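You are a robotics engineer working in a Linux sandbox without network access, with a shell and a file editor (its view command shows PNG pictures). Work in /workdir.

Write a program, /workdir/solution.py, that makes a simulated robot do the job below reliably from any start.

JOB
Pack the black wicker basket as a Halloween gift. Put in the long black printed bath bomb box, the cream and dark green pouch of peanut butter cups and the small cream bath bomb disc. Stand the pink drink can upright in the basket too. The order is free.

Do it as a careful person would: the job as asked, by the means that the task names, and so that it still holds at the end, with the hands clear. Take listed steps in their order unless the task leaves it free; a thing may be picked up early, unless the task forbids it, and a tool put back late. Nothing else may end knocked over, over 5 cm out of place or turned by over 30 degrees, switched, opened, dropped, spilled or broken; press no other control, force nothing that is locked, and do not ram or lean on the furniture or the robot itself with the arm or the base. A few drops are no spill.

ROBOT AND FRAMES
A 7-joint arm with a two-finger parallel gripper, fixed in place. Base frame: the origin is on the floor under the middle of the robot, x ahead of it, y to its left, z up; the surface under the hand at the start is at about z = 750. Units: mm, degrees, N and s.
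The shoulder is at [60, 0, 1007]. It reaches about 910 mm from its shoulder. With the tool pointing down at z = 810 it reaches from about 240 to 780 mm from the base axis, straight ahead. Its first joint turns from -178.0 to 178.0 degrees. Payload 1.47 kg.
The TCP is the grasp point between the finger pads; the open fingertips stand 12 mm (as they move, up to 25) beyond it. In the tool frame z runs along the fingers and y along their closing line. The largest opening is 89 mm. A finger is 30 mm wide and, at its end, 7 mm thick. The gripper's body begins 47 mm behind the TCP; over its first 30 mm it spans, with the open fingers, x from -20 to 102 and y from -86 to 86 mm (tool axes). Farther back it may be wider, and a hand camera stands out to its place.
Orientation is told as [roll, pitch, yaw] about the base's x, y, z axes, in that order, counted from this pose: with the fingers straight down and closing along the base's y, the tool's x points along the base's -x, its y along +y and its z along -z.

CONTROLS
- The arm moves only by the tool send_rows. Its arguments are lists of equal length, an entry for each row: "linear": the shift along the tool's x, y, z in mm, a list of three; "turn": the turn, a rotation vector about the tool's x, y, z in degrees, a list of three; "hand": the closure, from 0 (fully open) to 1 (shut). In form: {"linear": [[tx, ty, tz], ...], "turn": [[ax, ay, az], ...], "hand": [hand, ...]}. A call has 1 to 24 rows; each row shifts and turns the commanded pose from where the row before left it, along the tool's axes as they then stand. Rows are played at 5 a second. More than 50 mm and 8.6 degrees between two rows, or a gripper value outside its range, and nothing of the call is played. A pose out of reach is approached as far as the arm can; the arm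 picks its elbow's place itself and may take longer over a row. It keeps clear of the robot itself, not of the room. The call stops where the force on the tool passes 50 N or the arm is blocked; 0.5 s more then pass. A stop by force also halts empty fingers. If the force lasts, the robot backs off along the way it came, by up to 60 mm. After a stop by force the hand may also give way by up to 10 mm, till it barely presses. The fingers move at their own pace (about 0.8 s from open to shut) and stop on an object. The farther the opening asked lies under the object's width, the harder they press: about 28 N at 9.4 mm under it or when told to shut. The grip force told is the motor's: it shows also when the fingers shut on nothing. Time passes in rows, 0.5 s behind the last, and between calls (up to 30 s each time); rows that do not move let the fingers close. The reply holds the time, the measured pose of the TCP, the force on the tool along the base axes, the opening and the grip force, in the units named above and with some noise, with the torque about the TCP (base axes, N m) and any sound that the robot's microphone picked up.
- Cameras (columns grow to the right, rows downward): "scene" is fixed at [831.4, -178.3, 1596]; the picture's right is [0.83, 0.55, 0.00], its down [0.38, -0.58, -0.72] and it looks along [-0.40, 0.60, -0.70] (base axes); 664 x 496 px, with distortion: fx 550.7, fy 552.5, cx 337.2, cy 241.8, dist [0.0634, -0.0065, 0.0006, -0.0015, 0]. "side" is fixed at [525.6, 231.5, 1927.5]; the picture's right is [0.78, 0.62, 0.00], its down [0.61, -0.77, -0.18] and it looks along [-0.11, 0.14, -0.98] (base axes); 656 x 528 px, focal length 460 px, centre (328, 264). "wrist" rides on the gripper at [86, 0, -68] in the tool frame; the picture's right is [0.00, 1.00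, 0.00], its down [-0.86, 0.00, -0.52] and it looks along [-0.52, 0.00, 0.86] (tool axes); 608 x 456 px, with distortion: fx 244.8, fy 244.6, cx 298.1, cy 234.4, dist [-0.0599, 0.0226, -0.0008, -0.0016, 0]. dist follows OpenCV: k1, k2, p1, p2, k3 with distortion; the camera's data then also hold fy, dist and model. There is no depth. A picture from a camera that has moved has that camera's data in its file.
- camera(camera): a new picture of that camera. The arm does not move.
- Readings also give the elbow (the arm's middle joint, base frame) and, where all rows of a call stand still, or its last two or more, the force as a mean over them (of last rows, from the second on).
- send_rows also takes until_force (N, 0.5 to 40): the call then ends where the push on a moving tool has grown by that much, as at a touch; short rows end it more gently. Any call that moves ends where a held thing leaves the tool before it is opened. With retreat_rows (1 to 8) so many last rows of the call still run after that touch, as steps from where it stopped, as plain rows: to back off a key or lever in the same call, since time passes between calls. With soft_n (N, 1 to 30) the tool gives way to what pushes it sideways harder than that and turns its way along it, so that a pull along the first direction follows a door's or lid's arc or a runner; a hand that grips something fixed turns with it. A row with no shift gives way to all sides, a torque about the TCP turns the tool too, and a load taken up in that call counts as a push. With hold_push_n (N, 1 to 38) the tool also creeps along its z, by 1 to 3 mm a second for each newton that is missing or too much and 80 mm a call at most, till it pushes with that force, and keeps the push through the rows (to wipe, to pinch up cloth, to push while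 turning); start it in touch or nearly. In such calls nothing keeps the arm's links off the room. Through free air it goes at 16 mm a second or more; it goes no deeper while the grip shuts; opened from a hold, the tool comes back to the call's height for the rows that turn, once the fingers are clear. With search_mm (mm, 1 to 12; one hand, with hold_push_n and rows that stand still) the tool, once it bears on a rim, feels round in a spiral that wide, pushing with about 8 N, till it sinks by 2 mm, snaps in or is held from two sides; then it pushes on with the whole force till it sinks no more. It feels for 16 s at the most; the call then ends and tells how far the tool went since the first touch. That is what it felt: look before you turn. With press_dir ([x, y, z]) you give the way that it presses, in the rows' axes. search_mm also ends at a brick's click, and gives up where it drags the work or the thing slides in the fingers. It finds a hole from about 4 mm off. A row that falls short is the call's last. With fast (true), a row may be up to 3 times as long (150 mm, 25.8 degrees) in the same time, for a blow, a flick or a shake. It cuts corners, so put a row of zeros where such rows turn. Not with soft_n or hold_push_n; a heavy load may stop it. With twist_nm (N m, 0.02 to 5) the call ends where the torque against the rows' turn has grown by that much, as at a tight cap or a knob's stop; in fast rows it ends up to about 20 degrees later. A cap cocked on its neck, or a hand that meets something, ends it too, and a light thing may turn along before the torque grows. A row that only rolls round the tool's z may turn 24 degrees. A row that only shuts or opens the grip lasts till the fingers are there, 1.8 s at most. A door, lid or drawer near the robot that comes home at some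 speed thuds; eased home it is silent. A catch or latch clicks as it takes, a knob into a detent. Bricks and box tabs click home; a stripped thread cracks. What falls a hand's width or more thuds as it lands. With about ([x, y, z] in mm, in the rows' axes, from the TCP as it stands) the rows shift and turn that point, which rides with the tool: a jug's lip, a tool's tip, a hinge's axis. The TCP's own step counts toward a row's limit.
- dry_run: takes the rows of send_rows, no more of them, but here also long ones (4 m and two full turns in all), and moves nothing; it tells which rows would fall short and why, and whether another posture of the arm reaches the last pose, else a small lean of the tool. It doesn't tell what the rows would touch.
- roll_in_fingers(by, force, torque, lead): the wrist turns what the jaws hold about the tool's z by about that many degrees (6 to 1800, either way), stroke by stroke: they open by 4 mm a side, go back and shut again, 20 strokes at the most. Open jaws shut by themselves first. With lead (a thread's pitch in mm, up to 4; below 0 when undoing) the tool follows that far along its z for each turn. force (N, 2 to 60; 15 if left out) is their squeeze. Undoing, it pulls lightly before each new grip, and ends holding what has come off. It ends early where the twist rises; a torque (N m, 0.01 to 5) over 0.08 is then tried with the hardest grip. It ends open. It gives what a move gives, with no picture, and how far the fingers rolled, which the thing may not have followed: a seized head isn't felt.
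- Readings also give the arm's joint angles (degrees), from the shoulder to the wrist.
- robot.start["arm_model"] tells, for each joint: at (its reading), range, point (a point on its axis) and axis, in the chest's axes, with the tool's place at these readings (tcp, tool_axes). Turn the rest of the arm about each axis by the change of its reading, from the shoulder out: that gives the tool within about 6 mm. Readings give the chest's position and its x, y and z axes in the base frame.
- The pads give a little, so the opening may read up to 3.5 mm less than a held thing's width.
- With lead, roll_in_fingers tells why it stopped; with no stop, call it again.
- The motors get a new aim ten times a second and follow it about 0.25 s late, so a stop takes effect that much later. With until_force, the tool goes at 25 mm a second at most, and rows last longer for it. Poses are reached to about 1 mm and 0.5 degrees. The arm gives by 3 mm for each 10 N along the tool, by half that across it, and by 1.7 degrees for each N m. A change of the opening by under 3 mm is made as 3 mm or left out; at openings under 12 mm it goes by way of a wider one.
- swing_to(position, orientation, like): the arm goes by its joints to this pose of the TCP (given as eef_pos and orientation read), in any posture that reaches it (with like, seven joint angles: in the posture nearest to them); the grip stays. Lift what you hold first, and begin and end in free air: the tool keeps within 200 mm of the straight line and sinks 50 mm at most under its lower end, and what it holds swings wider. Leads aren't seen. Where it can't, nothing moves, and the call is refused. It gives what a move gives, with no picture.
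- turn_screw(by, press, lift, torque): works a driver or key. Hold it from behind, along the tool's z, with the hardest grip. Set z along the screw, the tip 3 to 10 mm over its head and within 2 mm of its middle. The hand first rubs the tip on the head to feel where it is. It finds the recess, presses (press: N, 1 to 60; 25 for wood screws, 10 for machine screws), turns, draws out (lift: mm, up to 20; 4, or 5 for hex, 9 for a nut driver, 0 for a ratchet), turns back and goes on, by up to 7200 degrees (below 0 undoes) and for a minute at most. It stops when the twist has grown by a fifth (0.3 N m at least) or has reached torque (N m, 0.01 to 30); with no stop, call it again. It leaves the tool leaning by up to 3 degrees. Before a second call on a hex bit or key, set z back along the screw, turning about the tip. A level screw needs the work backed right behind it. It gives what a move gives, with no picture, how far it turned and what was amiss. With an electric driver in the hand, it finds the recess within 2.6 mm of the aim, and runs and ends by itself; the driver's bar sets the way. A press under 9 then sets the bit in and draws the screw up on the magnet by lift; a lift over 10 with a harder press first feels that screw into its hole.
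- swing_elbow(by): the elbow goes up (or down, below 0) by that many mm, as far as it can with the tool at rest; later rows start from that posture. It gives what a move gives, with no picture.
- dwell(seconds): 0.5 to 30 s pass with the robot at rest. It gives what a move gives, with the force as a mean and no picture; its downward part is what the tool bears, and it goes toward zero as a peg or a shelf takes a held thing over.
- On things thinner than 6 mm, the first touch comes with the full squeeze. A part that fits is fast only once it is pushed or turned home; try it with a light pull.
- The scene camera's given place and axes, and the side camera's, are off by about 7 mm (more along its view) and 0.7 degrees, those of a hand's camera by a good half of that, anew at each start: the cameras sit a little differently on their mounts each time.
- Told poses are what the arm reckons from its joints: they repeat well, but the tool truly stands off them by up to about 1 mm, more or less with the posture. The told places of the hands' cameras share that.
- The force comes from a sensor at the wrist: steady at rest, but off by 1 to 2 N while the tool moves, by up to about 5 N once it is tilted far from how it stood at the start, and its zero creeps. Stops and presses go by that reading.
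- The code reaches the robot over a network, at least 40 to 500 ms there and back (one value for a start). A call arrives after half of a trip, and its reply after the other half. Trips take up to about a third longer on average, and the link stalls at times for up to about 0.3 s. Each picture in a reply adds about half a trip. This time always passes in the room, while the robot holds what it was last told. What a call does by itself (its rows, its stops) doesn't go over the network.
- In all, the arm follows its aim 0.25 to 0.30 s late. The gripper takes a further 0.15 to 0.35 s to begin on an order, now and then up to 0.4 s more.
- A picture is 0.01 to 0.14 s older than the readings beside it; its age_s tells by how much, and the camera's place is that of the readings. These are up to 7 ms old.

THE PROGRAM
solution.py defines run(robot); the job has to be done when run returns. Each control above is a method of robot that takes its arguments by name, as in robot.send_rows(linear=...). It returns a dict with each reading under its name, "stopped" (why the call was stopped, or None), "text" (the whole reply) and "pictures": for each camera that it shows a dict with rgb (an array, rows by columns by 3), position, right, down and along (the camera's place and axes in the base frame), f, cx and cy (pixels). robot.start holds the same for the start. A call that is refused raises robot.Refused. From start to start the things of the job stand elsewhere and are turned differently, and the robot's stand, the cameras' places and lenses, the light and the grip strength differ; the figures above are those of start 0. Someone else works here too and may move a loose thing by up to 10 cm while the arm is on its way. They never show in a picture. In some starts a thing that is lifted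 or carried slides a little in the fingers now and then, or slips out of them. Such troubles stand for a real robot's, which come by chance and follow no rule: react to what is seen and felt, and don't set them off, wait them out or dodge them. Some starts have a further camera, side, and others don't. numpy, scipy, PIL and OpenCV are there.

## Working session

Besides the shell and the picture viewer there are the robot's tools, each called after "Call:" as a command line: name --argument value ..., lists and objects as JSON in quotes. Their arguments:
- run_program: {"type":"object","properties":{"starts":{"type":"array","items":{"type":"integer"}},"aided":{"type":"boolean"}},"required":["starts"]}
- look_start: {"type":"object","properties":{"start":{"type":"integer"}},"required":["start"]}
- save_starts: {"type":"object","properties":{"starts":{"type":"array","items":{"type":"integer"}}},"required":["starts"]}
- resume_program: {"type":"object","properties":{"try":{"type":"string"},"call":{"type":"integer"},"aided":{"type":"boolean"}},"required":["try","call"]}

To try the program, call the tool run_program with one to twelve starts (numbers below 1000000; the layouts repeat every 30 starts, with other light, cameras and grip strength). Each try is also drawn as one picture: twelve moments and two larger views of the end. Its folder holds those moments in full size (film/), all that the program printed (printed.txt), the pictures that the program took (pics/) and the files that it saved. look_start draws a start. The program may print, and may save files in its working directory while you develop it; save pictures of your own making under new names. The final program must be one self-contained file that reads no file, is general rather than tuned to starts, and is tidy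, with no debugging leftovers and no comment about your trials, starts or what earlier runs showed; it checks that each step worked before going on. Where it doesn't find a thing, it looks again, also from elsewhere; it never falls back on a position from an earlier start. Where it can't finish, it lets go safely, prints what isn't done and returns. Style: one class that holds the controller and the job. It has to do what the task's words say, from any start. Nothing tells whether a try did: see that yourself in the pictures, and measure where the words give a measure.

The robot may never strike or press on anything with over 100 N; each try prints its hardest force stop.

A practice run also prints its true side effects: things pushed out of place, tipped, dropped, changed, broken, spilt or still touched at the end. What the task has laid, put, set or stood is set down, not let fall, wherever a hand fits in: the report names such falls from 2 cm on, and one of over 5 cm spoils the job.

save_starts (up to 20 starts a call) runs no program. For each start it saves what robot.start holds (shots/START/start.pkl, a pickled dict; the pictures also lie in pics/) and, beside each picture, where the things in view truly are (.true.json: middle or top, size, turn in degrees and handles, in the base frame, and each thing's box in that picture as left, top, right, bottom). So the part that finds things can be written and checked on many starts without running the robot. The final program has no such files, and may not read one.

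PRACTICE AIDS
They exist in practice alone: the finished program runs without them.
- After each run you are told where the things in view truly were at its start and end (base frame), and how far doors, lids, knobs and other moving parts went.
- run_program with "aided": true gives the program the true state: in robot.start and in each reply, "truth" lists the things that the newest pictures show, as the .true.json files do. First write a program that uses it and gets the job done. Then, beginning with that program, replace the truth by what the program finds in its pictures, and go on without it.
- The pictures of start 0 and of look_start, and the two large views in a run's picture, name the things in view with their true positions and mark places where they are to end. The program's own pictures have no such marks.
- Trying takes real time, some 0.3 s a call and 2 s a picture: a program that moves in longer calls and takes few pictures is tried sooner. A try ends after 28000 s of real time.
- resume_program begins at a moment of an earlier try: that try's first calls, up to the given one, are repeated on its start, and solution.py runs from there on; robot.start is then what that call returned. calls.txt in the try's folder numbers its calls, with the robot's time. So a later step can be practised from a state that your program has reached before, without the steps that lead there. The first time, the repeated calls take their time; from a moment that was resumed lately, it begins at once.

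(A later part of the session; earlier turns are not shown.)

View /workdir/m079.png

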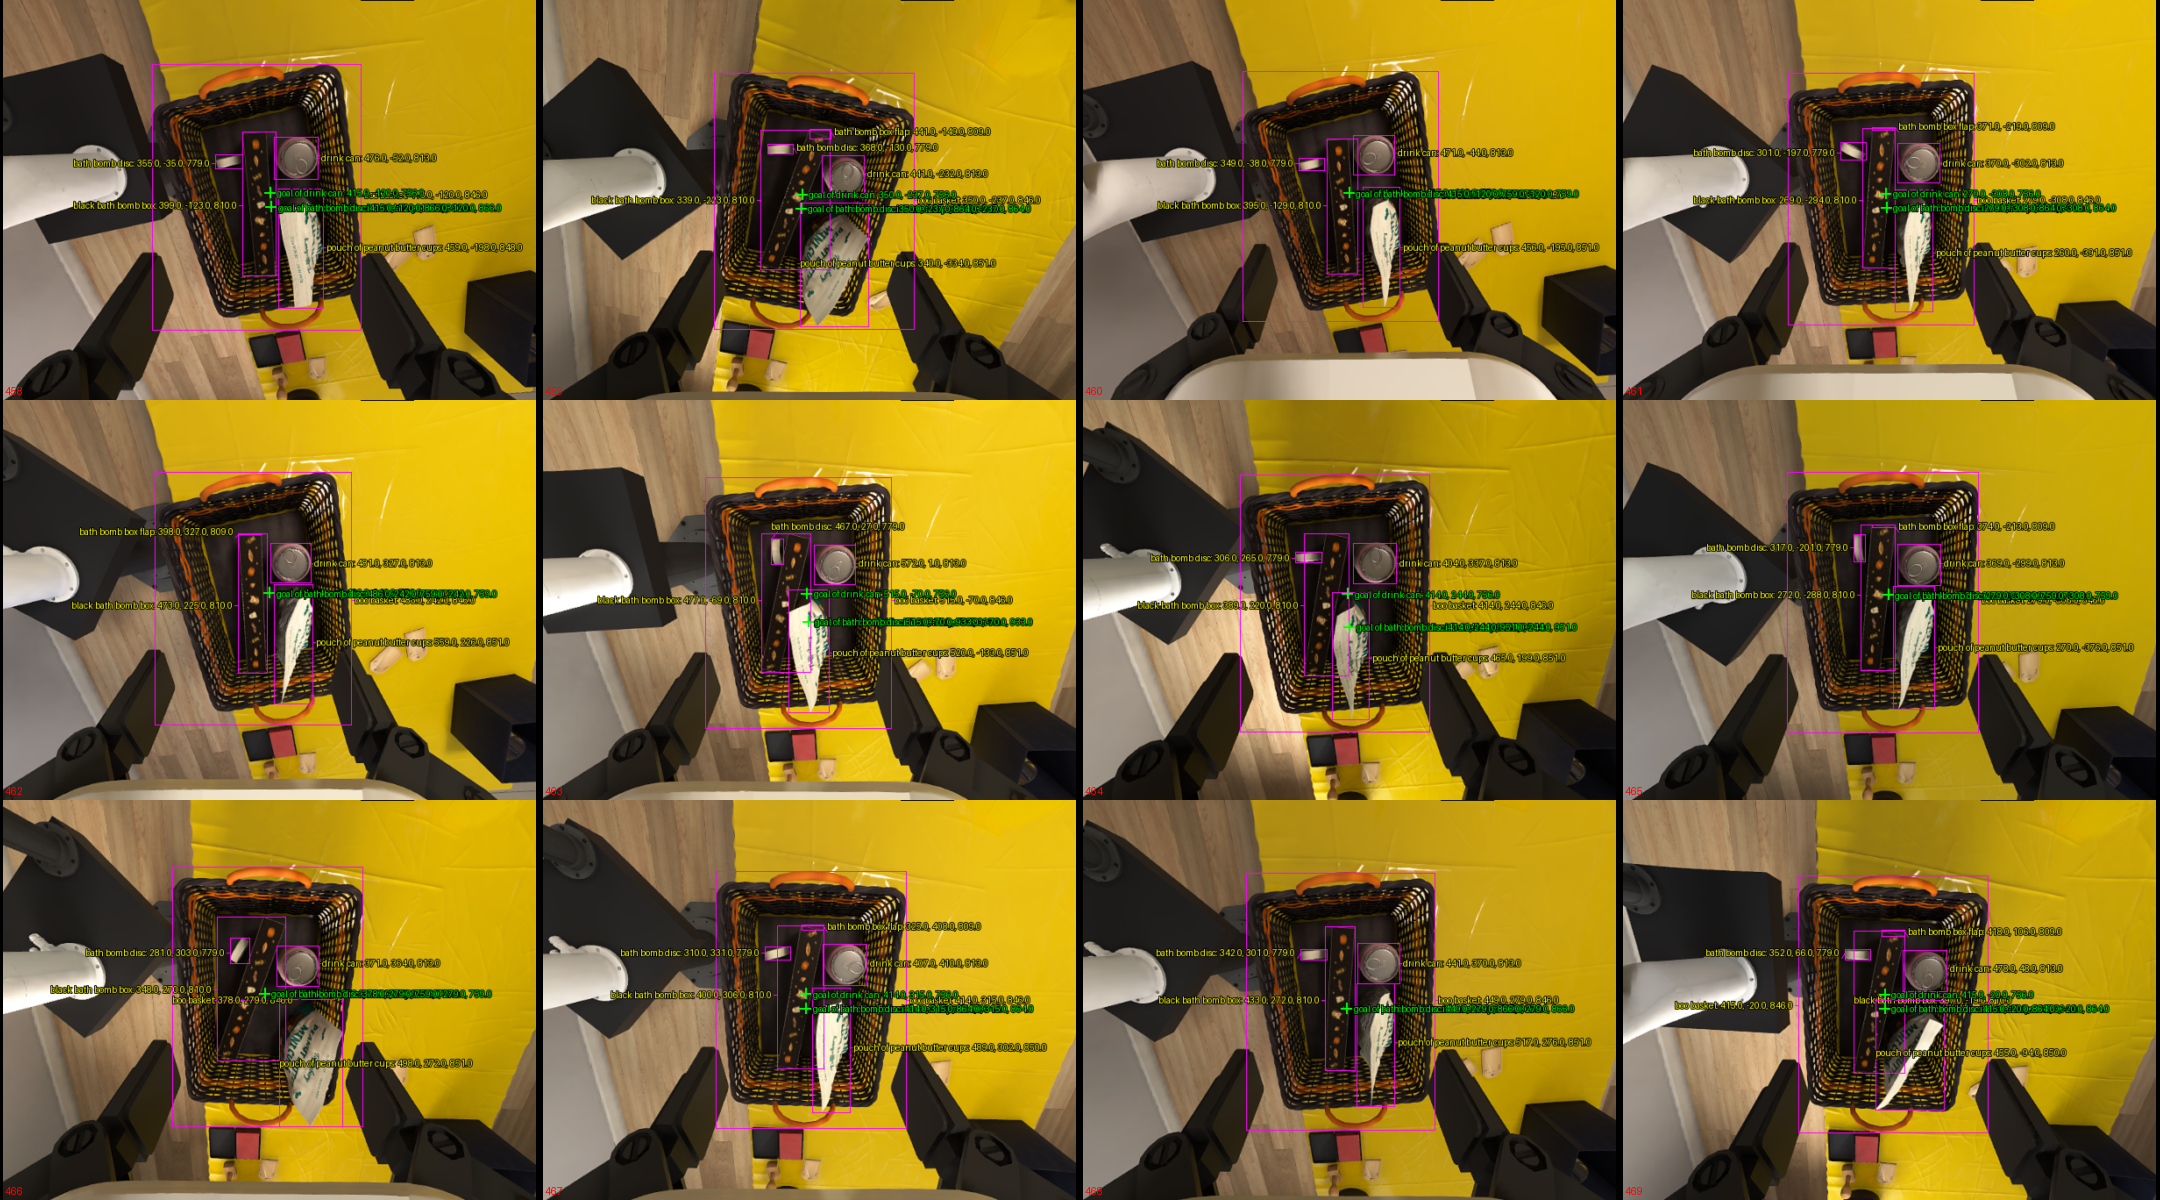

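View /workdir/runs/079_start462/film.png

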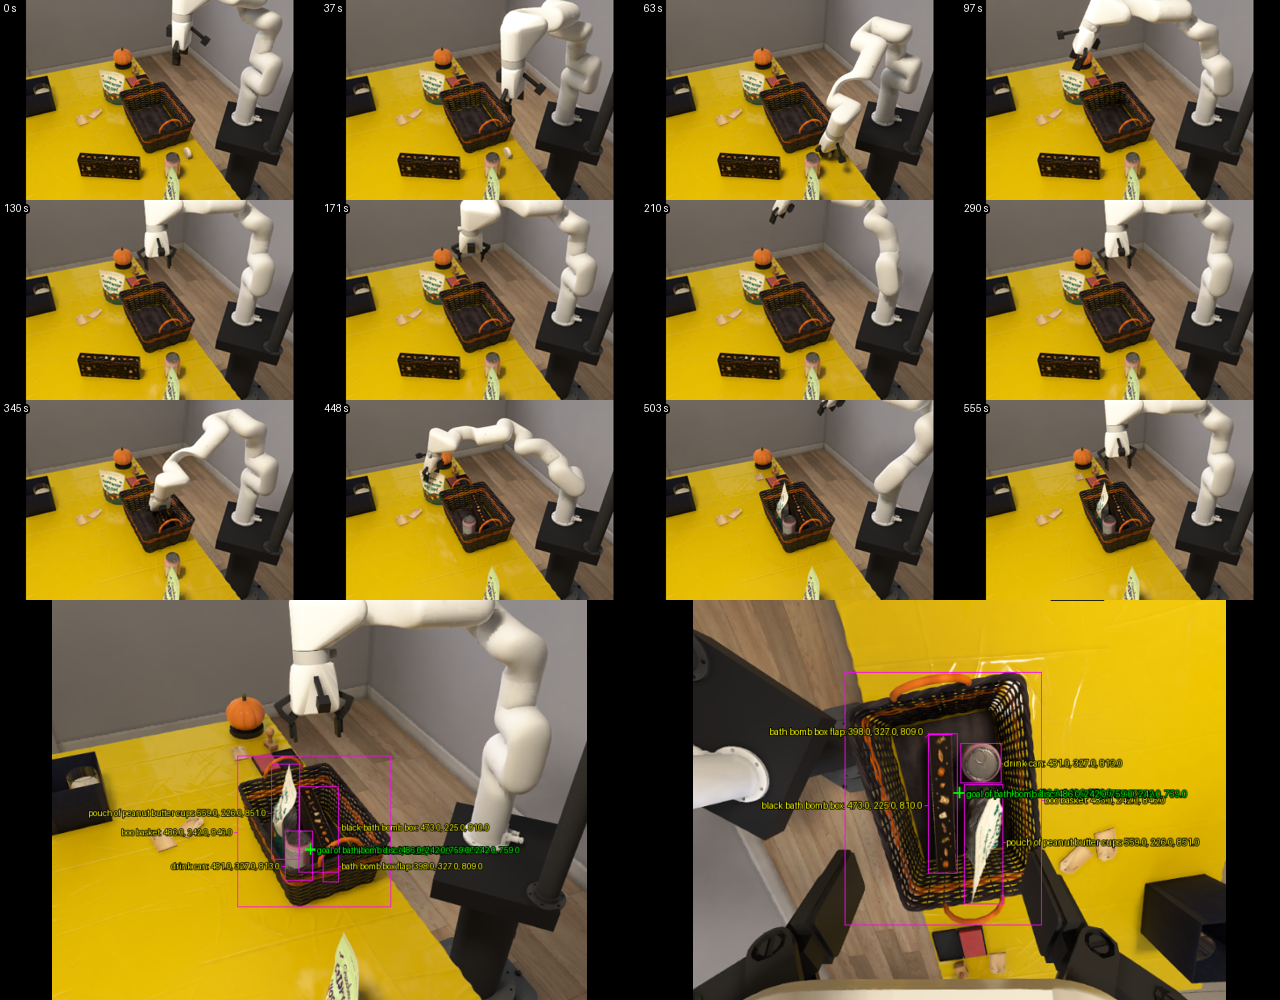

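```bash
cd /workdir && sed -n 420,900p solution.py
```

```text
        view.teal = ramp(g, 1.05, 1.2) * ramp(light, 0.65, 0.5) * ramp(light, 0.08, 0.14)
        view.pink = ramp(g - 0.2 * b, 0.65, 0.6) * ramp(b, 0.45, 0.65) * ramp(light, 0.3, 0.45)
        view.orange = ramp(g, 0.72, 0.62) * ramp(b, 0.65, 0.45) * ramp(light, 0.3, 0.45)

    @staticmethod
    def outlines(view, parts):
        """The parts' convex outlines in the picture, in sixteenths of a pixel."""
        outlines = []
        for part in parts:
            q = (part - view.eye) @ view.project.T
            if q[:, 2].max() > 10:
                pixels = q[:, :2] / np.maximum(q[:, 2:], 10)
                outlines.append(cv2.convexHull(np.round(pixels * 16).astype(np.int32)))
        return outlines

    def mask(self, view, parts, grow=0):
        mask = np.zeros(view.rgb.shape[:2], np.uint8)
        for outline in self.outlines(view, parts):
            cv2.fillConvexPoly(mask, outline, 1, cv2.LINE_8, 4)
        return (cv2.dilate(mask, round_kernel(grow)) if grow else mask) > 0

    @staticmethod
    def on_map(view, image, z, interpolation=cv2.INTER_LINEAR):
        """The image laid onto the map, as if all that it shows were at height z."""
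        cell_to_ray = np.c_[[CELL, 0, 0], [0, CELL, 0], np.r_[MAP_ORIGIN, z] - view.eye]
        ahead = view.project[2] @ cell_to_ray
        laid = cv2.warpPerspective(image, view.project @ cell_to_ray, MAP_SIZE,
                                   flags=interpolation | cv2.WARP_INVERSE_MAP)
        return laid * (np.add.outer(ahead[1] * np.arange(MAP_SIZE[1]), ahead[0] * np.arange(MAP_SIZE[0]))
                       + ahead[2] > 10)

    def shows_table(self, view):
        """The pixels whose rays end on the table."""
        cell_to_ray = np.c_[[CELL, 0, 0], [0, CELL, 0], np.r_[MAP_ORIGIN, TABLE_Z] - view.eye]
        return cv2.warpPerspective(np.uint8(self.table), view.project @ cell_to_ray, view.free.shape[::-1]) > 0

    def calibrate(self, views):
        """Correct the camera's mount so that features seen in two views have rays that meet."""
        sift, features = cv2.SIFT_create(1500, contrastThreshold=0.02), []
        for view in views:
            points, descriptors = sift.detectAndCompute(cv2.cvtColor(view.rgb, cv2.COLOR_RGB2GRAY),
                                                        view.free.astype(np.uint8))
            rays = np.array([[*p.pt, 1] for p in points]).reshape(-1, 3) @ np.linalg.inv(view.lens).T
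            features.append((rays, descriptors))
        pairs = []
        for (i, (rays_i, of_i)), (j, (rays_j, of_j)) in itertools.combinations(enumerate(features), 2):
            if min(len(rays_i), len(rays_j)) > 2:
                pairs += [(i, j, *rays_i[a.queryIdx], *rays_j[a.trainIdx])
                          for a, b in cv2.BFMatcher().knnMatch(of_i, of_j, k=2) if a.distance < 0.7 * b.distance]
        if len(pairs) < 60:
            return
        pairs = np.array(pairs)
        first, second = pairs[:, 0].astype(int), pairs[:, 1].astype(int)
        told_axes, told_eyes = np.array([v.told_axes for v in views]), np.array([v.told_eye for v in views])

        def misses(mount):
            axes = told_axes @ Rotation.from_rotvec(mount[3:], degrees=True).as_matrix()
            eyes = told_eyes + told_axes @ mount[:3]
            ray_a = np.einsum("nij,nj->ni", axes[first], pairs[:, 2:5])
            ray_b = np.einsum("nij,nj->ni", axes[second], pairs[:, 5:8])
            normal_a, normal_b = (np.cross(eyes[second] - eyes[first], ray) for ray in (ray_a, ray_b))
            spread = np.sqrt(dot(normal_a, normal_a) + dot(normal_b, normal_b))
            return views[0].lens[0, 0] * dot(normal_a, ray_b) / spread

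        sound = abs(misses(np.zeros(6))) < 4
        likely_size = np.array([4, 4, 4, 0.4, 0.4, 0.4])
        self.mount = least_squares(lambda mount: np.r_[misses(mount)[sound], 0.3 * mount / likely_size],
                                   np.zeros(6), loss="cauchy", f_scale=0.4).x
        for view in views:
            self.aim(view)

    # ------------------------------------------------------------ finding things

    def evidence(self, view, name, inside):
        """Per pixel, how much it speaks for (up to 1) or against (down to -1) showing the thing."""
        def kernel(mm):
            return round_kernel(int(round(mm * view.lens[0, 0] / max(view.eye[2] - TABLE_Z - 100, 120))))

        def in_basket(half_u, half_v, height):
            level = rounded_rectangle(half_u, half_v, 15, TABLE_Z + height - self.basket.pos[2])
            return self.mask(view, [level @ self.basket.rot.T + self.basket.pos])

        seen, ground = view.free, view.cloth
        if inside:
            others = [part for t in self.things.values() if t.inside and t.name != name for part in parts_of(t)]
            seen = seen & in_basket(171, 121, RIM_HEIGHT) & ~self.mask(view, others, 4)
            ground = np.maximum(view.cloth, view.dark)
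        elif name == "disc":    # beyond the table's edge, the floor can have its colour
            seen = seen & self.shows_table(view)
        if name == "basket":
            own, gaps = np.maximum(view.dark, view.orange * cv2.dilate(view.dark, round_kernel(3))), 5
            ground = np.maximum(ground, 0.5)
        elif name == "box" and inside:
            seen = seen & in_basket(150, 100, 6)
            prints = cv2.morphologyEx(np.float32(view.dark < 0.9), cv2.MORPH_TOPHAT, kernel(12)) * seen
            own, gaps = cv2.dilate(prints, kernel(9)), 14
        elif name == "box":
            own, gaps = view.dark, 9
        elif name == "can":
            own, gaps = np.minimum(view.pink + view.cream + 0.6 * view.orange * (not inside), 1), 3
        elif name == "pouch":
            own, gaps = np.minimum(view.cream + view.teal, 1), 6
        else:
            own, gaps = view.ivory, 0
        own = cv2.morphologyEx(own * seen, cv2.MORPH_CLOSE, kernel(gaps))
        if name != "basket" and not inside:
            hull = self.mask(view, parts_of(self.basket), 2)
            seen = seen & ~(hull if name == "box" else hull & (own < 0.5))
        value = np.float32((own - (1 - own) * (0.3 + 0.7 * ground)) * seen)
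        return Record(view=view, seen=seen, value=value, smooth=cv2.GaussianBlur(value, (0, 0), 1.5))

    def support(self, clues, thing):
        """The evidence summed over the thing's outlines in all views."""
        total, parts = 0.0, visible_parts(thing)
        for clue in clues:
            outlines = self.outlines(clue.view, parts)
            if not outlines:
                continue
            points = np.concatenate(outlines)[:, 0] // 16
            left, top = np.maximum(points.min(axis=0) - 1, 0)
            right, bottom = np.maximum(points.max(axis=0) + 3, 0)
            window = clue.smooth[top:bottom, left:right]
            if window.size:
                cover = np.zeros(window.shape, np.uint8)
                for outline in outlines:
                    cv2.fillConvexPoly(cover, outline - 16 * np.int32([left, top]), 255, cv2.LINE_AA, 4)
                total += float(np.vdot(window, cover)) / 255
        return total

    def refine(self, clues, thing, steps=(8, 4, 2, 1)):
        """Shift and turn the thing till its outlines have the best support, and rate the fit."""
        tipped, _, period = RESTS[thing.name][thing.rest]
        turn_per_mm = 57.3 / np.abs(np.concatenate(SHAPES[thing.name]) @ tipped.T)[:, :2].max()
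        moves = [(1, 0, 0), (-1, 0, 0), (0, 1, 0), (0, -1, 0)]
        if period >= 180:
            moves += [(0, 0, turn_per_mm), (0, 0, -turn_per_mm)]
        best = self.support(clues, thing)
        for step in steps:
            for _ in range(12):
                before = best
                for along, across, yaw in moves:
                    tried = placed(thing.name, thing.rest, thing.pos + thing.frame @ [step * along, step * across, 0],
                                   thing.yaw + step * yaw, thing.inside)
                    score = self.support(clues, tried)
                    if score > best + 0.05:
                        thing, best = tried, score
                if best == before:
                    break
        return self.rate(clues, thing)

    def rate(self, clues, thing):
        """Give the thing a quality: its colour within its outlines, and bare ground just outside them."""
        within, around = [], []
        for clue in clues:
            view, parts = clue.view, visible_parts(thing)
            pixels_per_mm = view.lens[0, 0] / np.linalg.norm(thing.pos - view.eye)
            ring = (self.mask(view, parts, 2 + int(11 * pixels_per_mm))
                    & ~self.mask(view, parts, 1 + int(2 * pixels_per_mm)))
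            cover, value = self.mask(view, parts) & clue.seen, clue.value
            if thing.name == "can":    # its metal lid may look dark
                lid = self.mask(view, [circle(27, 57.5) @ thing.rot.T + thing.pos])
                value = np.where(lid, np.maximum(value, 0.5 - 1.5 * view.cloth), value)
            within.append([layer[cover] for layer in (value, view.pink, view.green, view.cloth)])
            around.append(clue.value[ring & clue.seen])
        within, around = np.concatenate(within, axis=1), np.concatenate(around)
        thing.pixels = within.shape[1]
        thing.fill, thing.pink, thing.green, thing.bare = within.sum(axis=1) / (thing.pixels + 20)
        thing.spill = (around + 1).sum() / (2 * len(around) + 1)
        thing.quality = thing.fill - thing.spill
        return thing

    @staticmethod
    def pink_shade(views, can, end):
        """How light the pink is round one end (1 or -1) of the can: its shoulder is lighter than its foot."""
        ring = np.concatenate([circle(32, end * z) for z in range(43, 54, 2)])
        points, shades = ring @ can.rot.T + can.pos, [0]
        for view in views:
            facing = dot(ring * [1, 1, 0] @ can.rot.T, unit(view.eye - points)) > 12
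            q = (points[facing] - view.eye) @ view.project.T
            pixels = np.round(q[:, :2] / np.maximum(q[:, 2:], 10)).astype(int)
            at = tuple(pixels[((pixels >= 0) & (pixels < view.free.shape[::-1])).all(axis=1)].T[::-1])
            shades += list(view.rgb[at][view.free[at] & (view.pink[at] > 0.5), 1])
        return np.median(shades)

    def search(self, views, name, inside):
        """Fits of the thing at its most likely places, on the table or in the basket."""
        clues = [self.evidence(view, name, inside) for view in views]
        region = self.table & (MAP_RADIUS < 1000)
        if name != "basket":
            u, v = self.basket_coordinates(self.basket)
            within = (abs(u) < 160) & (abs(v) < 110)
            region = within if inside else region & ~within
        fits = []
        for rest, (_, height, period) in RESTS[name].items():
            z = (BASKET_FLOOR_Z if inside else TABLE_Z) + height
            votes = sum(self.on_map(clue.view, clue.value, z) for clue in clues)
            voters = sum(self.on_map(clue.view, clue.seen.astype(np.float32), z) for clue in clues)
            votes = (votes / (voters + 0.5)).astype(np.float32)
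            yaws = np.arange(0, min(period, 180), 15)
            matches = np.array([cv2.filter2D(votes, -1, self.footprint_kernel(name, rest, yaw)) for yaw in yaws])
            match = np.where(region, matches.max(axis=0), -9)
            for _ in range(8 if name == "disc" else 4):
                row, column = np.unravel_index(match.argmax(), match.shape)
                xy, yaw = (MAP_X[row, column], MAP_Y[row, column]), yaws[matches[:, row, column].argmax()]
                fits += [self.refine(clues, placed(name, rest, xy, yaw + flip, inside))
                         for flip in range(0, max(period, 180), 180)]
                match[np.hypot(MAP_X - xy[0], MAP_Y - xy[1]) < 70] = -9
        return [fit for fit in fits if covers(region, fit.pos)]

    @staticmethod
    def footprint_kernel(name, rest, yaw):
        """A filter that answers to the thing's footprint standing out from its surroundings."""
        points = np.concatenate(parts_of(placed(name, rest, (0, 0), yaw)))[:, :2] / CELL
        half = int(np.abs(points).max()) + 6
        inner = np.zeros((2 * half + 1, 2 * half + 1), np.uint8)
        cv2.fillConvexPoly(inner, cv2.convexHull(np.round(points + half).astype(np.int32)), 1)
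        ring = cv2.dilate(inner, round_kernel(5)) - cv2.dilate(inner, round_kernel(1))
        return (inner / inner.sum() - 0.6 * ring / ring.sum()).astype(np.float32)

    @staticmethod
    def basket_coordinates(basket):
        x, y = MAP_X - basket.pos[0], MAP_Y - basket.pos[1]
        return x * basket.frame[0, 0] + y * basket.frame[1, 0], x * basket.frame[0, 1] + y * basket.frame[1, 1]

    def cloth_cells(self, views):
        cells = sum(self.on_map(view, (view.cloth > 0.5) * view.free * np.float32(1), TABLE_Z) for view in views)
        return cv2.morphologyEx((cells > 0.5).astype(np.uint8), cv2.MORPH_OPEN, round_kernel(4)) > 0

    def map_table(self, views):
        table = np.zeros(MAP_X.shape, np.uint8)
        cloth = cv2.findNonZero(self.cloth_cells(views).astype(np.uint8))
        if cloth is not None:
            cv2.fillConvexPoly(table, cv2.convexHull(cloth), 1)
        self.table = table > 0

    def map_clutter(self, views):
        """Heights of whatever else is on the table: columns that no view sees the cloth through."""
        known = [part for thing in (self.basket, *self.things.values()) for part in parts_of(thing)]
        known += [corners((u - 8, u + 8), (-62, 62), (60, HANDLE_HEIGHT - 70)) @ self.basket.rot.T + self.basket.pos
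                  for u in (-180, 180)]
        verdicts = []
        for view in views:
            cloth = cv2.morphologyEx((view.cloth > 0.6).astype(np.uint8), cv2.MORPH_OPEN, round_kernel(2))
            verdicts.append((1 + cloth) * (view.free & ~self.mask(view, known, 4)).astype(np.uint8))
        standing = cv2.erode(self.table.astype(np.uint8), round_kernel(4)) > 0
        self.clutter = np.zeros(MAP_X.shape, np.float32)
        for z in np.arange(TABLE_Z + 10, TABLE_Z + 380, 10):
            standing &= np.max([self.on_map(view, verdict, z, cv2.INTER_NEAREST)
                                for view, verdict in zip(views, verdicts)], axis=0) == 1
            standing = cv2.morphologyEx(standing.astype(np.uint8), cv2.MORPH_OPEN, round_kernel(1)) > 0
            self.clutter[standing] = z + 10

    @staticmethod
    def belief(fit, expected):
        """The fit's quality, less what speaks against it: its colours, lying, being far off or far from expected."""
        near = 0 if expected is None else ramp(np.hypot(*(fit.pos - expected)[:2]), 300, 130)
        belief = fit.quality + 0.12 * near - 0.2 * ramp(np.hypot(*(fit.pos - SHOULDER)[:2]), 860, 1000)
        if fit.rest == "lying":
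            belief -= 0.32 - 0.2 * near
        if fit.name == "can":
            belief -= ramp(fit.pink - 0.13 * (fit.rest == "lying"), 0.5, 0.7) + 0.5 * ramp(fit.pink, 0.1, 0)
        if fit.name == "pouch":
            belief -= ramp(fit.green, 0.25, 0.5)
        if fit.name == "disc":    # a gift tag has the colour of its shaded side, but is larger
            belief -= 0.25 * ramp(fit.spill, 0.2, 0.35)
        return belief

    def find(self, name, table_views, basket_views=()):
        """The most believable fit of the thing on the table or in the basket, or None."""
        def belief(fit):
            return self.belief(fit, self.last_seen.get(name))

        fits = self.search(table_views, name, False)
        if name in self.handled and all(belief(fit) < 0.4 for fit in fits):    # fits in the basket are less sure
            fits += self.search(basket_views, name, True)
        if all(belief(fit) < 0.25 for fit in fits):
            return None
        best = max(fits, key=belief)
        self.last_seen[name] = best.pos
        if (name, best.rest) == ("can", "lying"):
            views = basket_views if best.inside else table_views
            if self.pink_shade(views, best, 1) < self.pink_shade(views, best, -1):
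                return self.refit(views, placed(name, "lying", best.pos, best.yaw + 180, best.inside))
        return best

    def refit(self, views, thing):
        return self.refine([self.evidence(view, thing.name, thing.inside) for view in views], thing, (4, 2, 1))

    def survey(self, offset):
        """Look over the whole table, and find the basket, the things and the clutter."""
        edge = np.where(self.table, MAP_RADIUS, np.inf).argmin()
        middle = bearing((MAP_X.flat[edge], MAP_Y.flat[edge]) if self.table.any() else self.pos) + offset
        views, self.scene_views = [], []
        for azimuth, *rest in SURVEY:
            self.swing(*viewpoint(np.clip(middle + azimuth, -108, 108), *rest))
            views.append(self.look())
            if abs(azimuth) >= 60:
                self.scene_views.append(self.look_at_scene())
        if self.mount is None:
            self.calibrate(views)
        self.map_table(views)
        basket = self.find("basket", views)
        if basket is None:
            raise Setback("the basket was not found")
        self.set_basket(basket)
        basket_views = self.inspect() if self.handled else ()
        self.things = {name: thing for name, thing in self.things.items() if thing.inside}
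        for name in ("pouch", "can", "disc", "box"):
            if name not in self.things:
                fit = self.find(name, views, basket_views)
                if fit:
                    self.things[name] = fit
        self.map_clutter(views)

    def inspect(self):
        """Look into the basket from both ends; forget a new thing that is not in it, and a can that does not stand."""
        views = []
        for side in (-1, 1):
            spot = self.basket.pos + self.basket.frame @ [-40 * side, 0, 0]
            self.swing(*viewpoint(bearing(spot), np.hypot(*(spot - SHOULDER)[:2]), TRAVEL_Z, 15, 90 * side))
            if self.closure:
                self.open_to(FULL_OPENING)
            views.append(self.look())
        self.set_basket(self.refit(views, self.basket))
        for name, thing in list(self.things.items()):
            if thing.inside and (name == "can" or name not in self.confirmed):
                fit = self.refit(views, thing)
                if name == "can":
                    fit = max([fit] + self.search(views, name, True), key=lambda fit: self.belief(fit, thing.pos))
                    sound = fit.rest == "standing" and self.belief(fit, thing.pos) >= 0.25
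                else:
                    sound = fit.fill >= 0.2 or (name != "pouch" and fit.pixels < 150)
                if sound:
                    self.confirmed.add(name)
                else:
                    del self.things[name]
        return views

    def check_unmoved(self, things):
        """Make sure that the scene camera sees no more cloth within the things' outlines than it did in the survey."""
        views = [self.look_at_scene()] + self.scene_views
        cloths = [cv2.morphologyEx(np.uint8(view.cloth > 0.5), cv2.MORPH_OPEN, round_kernel(2)) for view in views]
        for thing in things:
            outline = self.mask(views[0], parts_of(thing))
            now, *before = (cloth[outline].sum() / (outline.sum() + 1) for cloth in cloths)
            if now > max(before) + (0.04 if thing.name == "basket" else 0.3):
                raise Setback(f"the {TITLES[thing.name]} has been moved")

    def set_basket(self, fit):
        """Take the basket's new pose, with its y axis away from the robot; its contents go along."""
        old = self.basket
        flip = 180 if dot(fit.frame[:, 1], fit.pos - SHOULDER if old is None else old.frame[:, 1]) < 0 else 0
        self.basket = new = placed("basket", "standing", fit.pos, fit.yaw + flip)
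        for name, thing in self.things.items():
            if thing.inside:
                xy = new.pos + new.frame @ old.frame.T @ (thing.pos - old.pos)
                self.things[name] = placed(name, thing.rest, xy, thing.yaw + new.yaw - old.yaw, True)

    # ------------------------------------------------------------ planning

    def map_room(self, without):
        """For each layer, how far each cell is from whatever reaches into that layer."""
        u, v = np.abs(self.basket_coordinates(self.basket))
        under_rim = (u < 187) & (v < 137)
        wall = np.maximum.reduce([u - 158, v - 108, (u + v - 256) * 0.7])
        wall_heights = (under_rim & (wall > -2)) * (TABLE_Z + RIM_HEIGHT * ramp(wall, -4, 11))
        wall_heights[(abs(u - 180) < 11) & (v < 62)] = TABLE_Z + HANDLE_HEIGHT
        overhang = TABLE_Z + (np.maximum(u - 168, v - 118) * 6.5)    # the walls flare, which leaves room under them
        heights = self.clutter * ~under_rim
        for name, thing in self.things.items():
            if name != without:
                points = self.skins[name] @ thing.rot.T + thing.pos
                tops = np.zeros(heights.shape, np.float32)
                np.maximum.at(tops, tuple(to_cells(points).T[::-1]), points[:, 2])
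                heights = np.maximum(heights, cv2.morphologyEx(tops, cv2.MORPH_CLOSE, np.ones((5, 5))))
        layers = [cv2.distanceTransform(np.uint8((heights < z) & ((wall_heights < z) | (overhang > z + 2 * LEVEL))),
                                        cv2.DIST_L2, 5) for z in TABLE_Z + LEVEL * np.arange(-1, LEVELS - 1)]
        self.room_map = np.uint8(CELL * (np.clip(layers, 0.5, 25) - 0.5))

    def room_cells(self, points):
        """The points' places in the flattened room map."""
        cells = to_cells(points).clip(60, np.array(MAP_SIZE) - 61)
        layer = ((points[..., 2] - TABLE_Z) / LEVEL).astype(np.int32).clip(1, LEVELS - 1)
        return (layer * MAP_SIZE[1] + cells[..., 1]) * MAP_SIZE[0] + cells[..., 0]

    def room(self, points):
        """The least sideways distance from the points to an obstacle."""
        return float(self.room_map.ravel()[self.room_cells(points)].min())

    def hand_skin(self, opening):
        if opening not in self.hand_skins:
            self.hand_skins[opening] = np.r_[skin(HAND_BODY, 16), skin(finger_parts(opening), 9)]
        return self.hand_skins[opening]

    def arm_room(self, path, opening):
        """The room for the hand, the wrist and the forearm's underside along a path."""
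        wrist = posture(*path)[1]
        forearm = np.concatenate([(SHOULDER + wrist * [share, share, 1])[:, None] + circle(45, -45 + 100 * (1 - share))
                                  for share in (1, 0.85, 0.7)], axis=1)
        return min(self.room(swept(self.hand_skin(opening), path)), self.room(forearm))

    def grips(self, thing):
        """The reachable grips on the thing that leave room for the open hand, cheapest first."""
        deeper = min(8 * self.handled["pouch"], 22) * (thing.name == "pouch")    # its top sags once it has been gripped
        found = []
        for kind in GRIPS.get((thing.name, thing.rest), ()):
            fingers = np.concatenate(finger_parts(kind.width) + finger_parts(kind.opening))
            yaw, lean, skew, along = np.array(list(itertools.product(kind.yaws, kind.leans, kind.skews, kind.along))).T
            frames = thing.frame @ turn("z", yaw[:, None])
            for tilt in kind.tilts:
                tilted = turn("y", tilt) @ HAND_DOWN
                square = frames @ tilted
                rot = thing.frame @ turn("zx", np.c_[yaw + skew, lean]) @ tilted
                height = max(kind.height - deeper, kind.top + 7 - (np.concatenate(HAND_BODY) @ tilted[2]).min())
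                height = np.maximum(height, 3 - (fingers @ rot[:, 2].T).min(axis=0))
                offset = along[:, None] * frames[..., 0] + np.outer(thing.ground + height - thing.pos[2], UP)
                pos = thing.pos + offset + kind.aside * thing.frame[:, 1]
                cost = (0.5 * abs(tilt) + 2 * abs(lean) + abs(skew) + 15 * ((lean != 0) | (skew != 0))
                        + 0.6 * abs(along) + height - kind.height + deeper + kind.extra + wrist_cost(pos, rot))
                if thing.name == "pouch":     # a hand that leans over its front can catch the seal on the far pad
                    cost += 5 * np.maximum(lean, 0)
                in_reach = reachable(pos, rot) & reachable(pos - 50 * rot[..., 2], rot)
                for k in np.flatnonzero(in_reach & (height <= kind.height + kind.slack)):
                    hold = Record(name=thing.name, width=kind.width, rest=kind.ends, rot=square[k].T @ thing.rot,
                                  pos=-square[k].T @ offset[k], lean=rot[k].T @ square[k])
                    found.append(Record(cost=cost[k], pos=pos[k], rot=rot[k], opening=kind.opening, hold=hold))
        return sorted(found, key=lambda grip: grip.cost)

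    @staticmethod
    def approach(pos, rot):
        """The path from the travelling height to a grip; its last five poses run along the fingers."""
        rots = np.tile(rot, (5, 1, 1))
        last = drawn_in(pos - np.outer([100, 75, 50, 25, 0], rot[:, 2]), rots), rots
        return joined(backward(upward(last[0][0], rot, TRAVEL_Z)), last)

    def slot(self, name):
        u, v, yaw = SLOTS[name]
        return placed(name, "standing", self.basket.pos + self.basket.frame @ [u, v, 0], self.basket.yaw + yaw, True)

    def packed(self, name):
        thing = self.things.get(name)
        return (thing is not None and thing.inside and name not in self.fallen
                and (name != "can" or thing.rest == "standing"))

    def places(self, hold, inside):
        """The best spots for the held thing in the basket or on the table, at different turns, cheapest first."""
        name, rooms, found = hold.name, self.room_map.ravel(), []
        unclaimed = np.ones(MAP_X.shape, np.uint8)
        for other in SLOTS:
            if other != name and not self.packed(other):
                cv2.fillConvexPoly(unclaimed, cv2.convexHull(to_cells(np.concatenate(parts_of(self.slot(other))))), 0)
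        to_claims = CELL * cv2.distanceTransform(unclaimed, cv2.DIST_L2, 5).clip(0, 9).ravel()
        u, v = np.abs(self.basket_coordinates(self.basket))
        if inside:
            wish, wanted, spots = self.slot(name), 20, np.flatnonzero((u < 150) & (v < 100))
            spins = range(0, 360, 15) if name in ("disc", "can") else (0, 180, -9, 171, 9, 189)
        else:
            wish, wanted, spins = placed(name, "standing", self.last_seen[name], 0), 90, range(0, 360, 20)
            spots = np.flatnonzero((cv2.erode(np.uint8(self.table), round_kernel(30)) > 0) & ((u > 200) | (v > 150))
                                   & (MAP_RADIUS < 720) & (MAP_X % 20 == 0) & (MAP_Y % 20 == 0))
        column, row = to_cells(wish.pos)
        home = row * MAP_SIZE[0] + column
        moves = (spots - home)[:, None]
        shifts = np.c_[MAP_X.flat[spots] - MAP_X.flat[home], MAP_Y.flat[spots] - MAP_Y.flat[home], 0 * spots]
        for spin in spins:
            target = placed(name, hold.rest, wish.pos, wish.yaw + spin, inside)
            rot = target.rot @ hold.rot.T
            pos = target.pos - rot @ hold.pos
            own = np.unique(self.room_cells(self.skins[name] @ target.rot.T + target.pos))
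            cost = (0.2 * np.linalg.norm(shifts, axis=1) + squeeze(rooms[moves + own].min(axis=1), wanted)
                    + squeeze(to_claims[moves + np.unique(own % MAP_X.size)].min(axis=1) + 1, 14))
            kept = np.argsort(cost)[:500]
            cost, poses = cost[kept], [(pos, rot)]
            if name == "can" and hold.rest == "lying":
                poses.append((target.pos + target.frame @ RAISING_GRIP[0], target.frame @ RAISING_GRIP[1]))
            for at, axes in poses:
                hand = np.unique(self.room_cells(self.hand_skin(self.release_opening(hold)) @ axes.T + at))
                tool = at + shifts[kept], np.tile(axes, (len(kept), 1, 1))
                cost += (squeeze(rooms[moves[kept] + hand].min(axis=1), 0.65 * wanted)
                         + np.where(reachable(*tool), wrist_cost(*tool), np.inf))
            if np.isfinite(cost).any():
```

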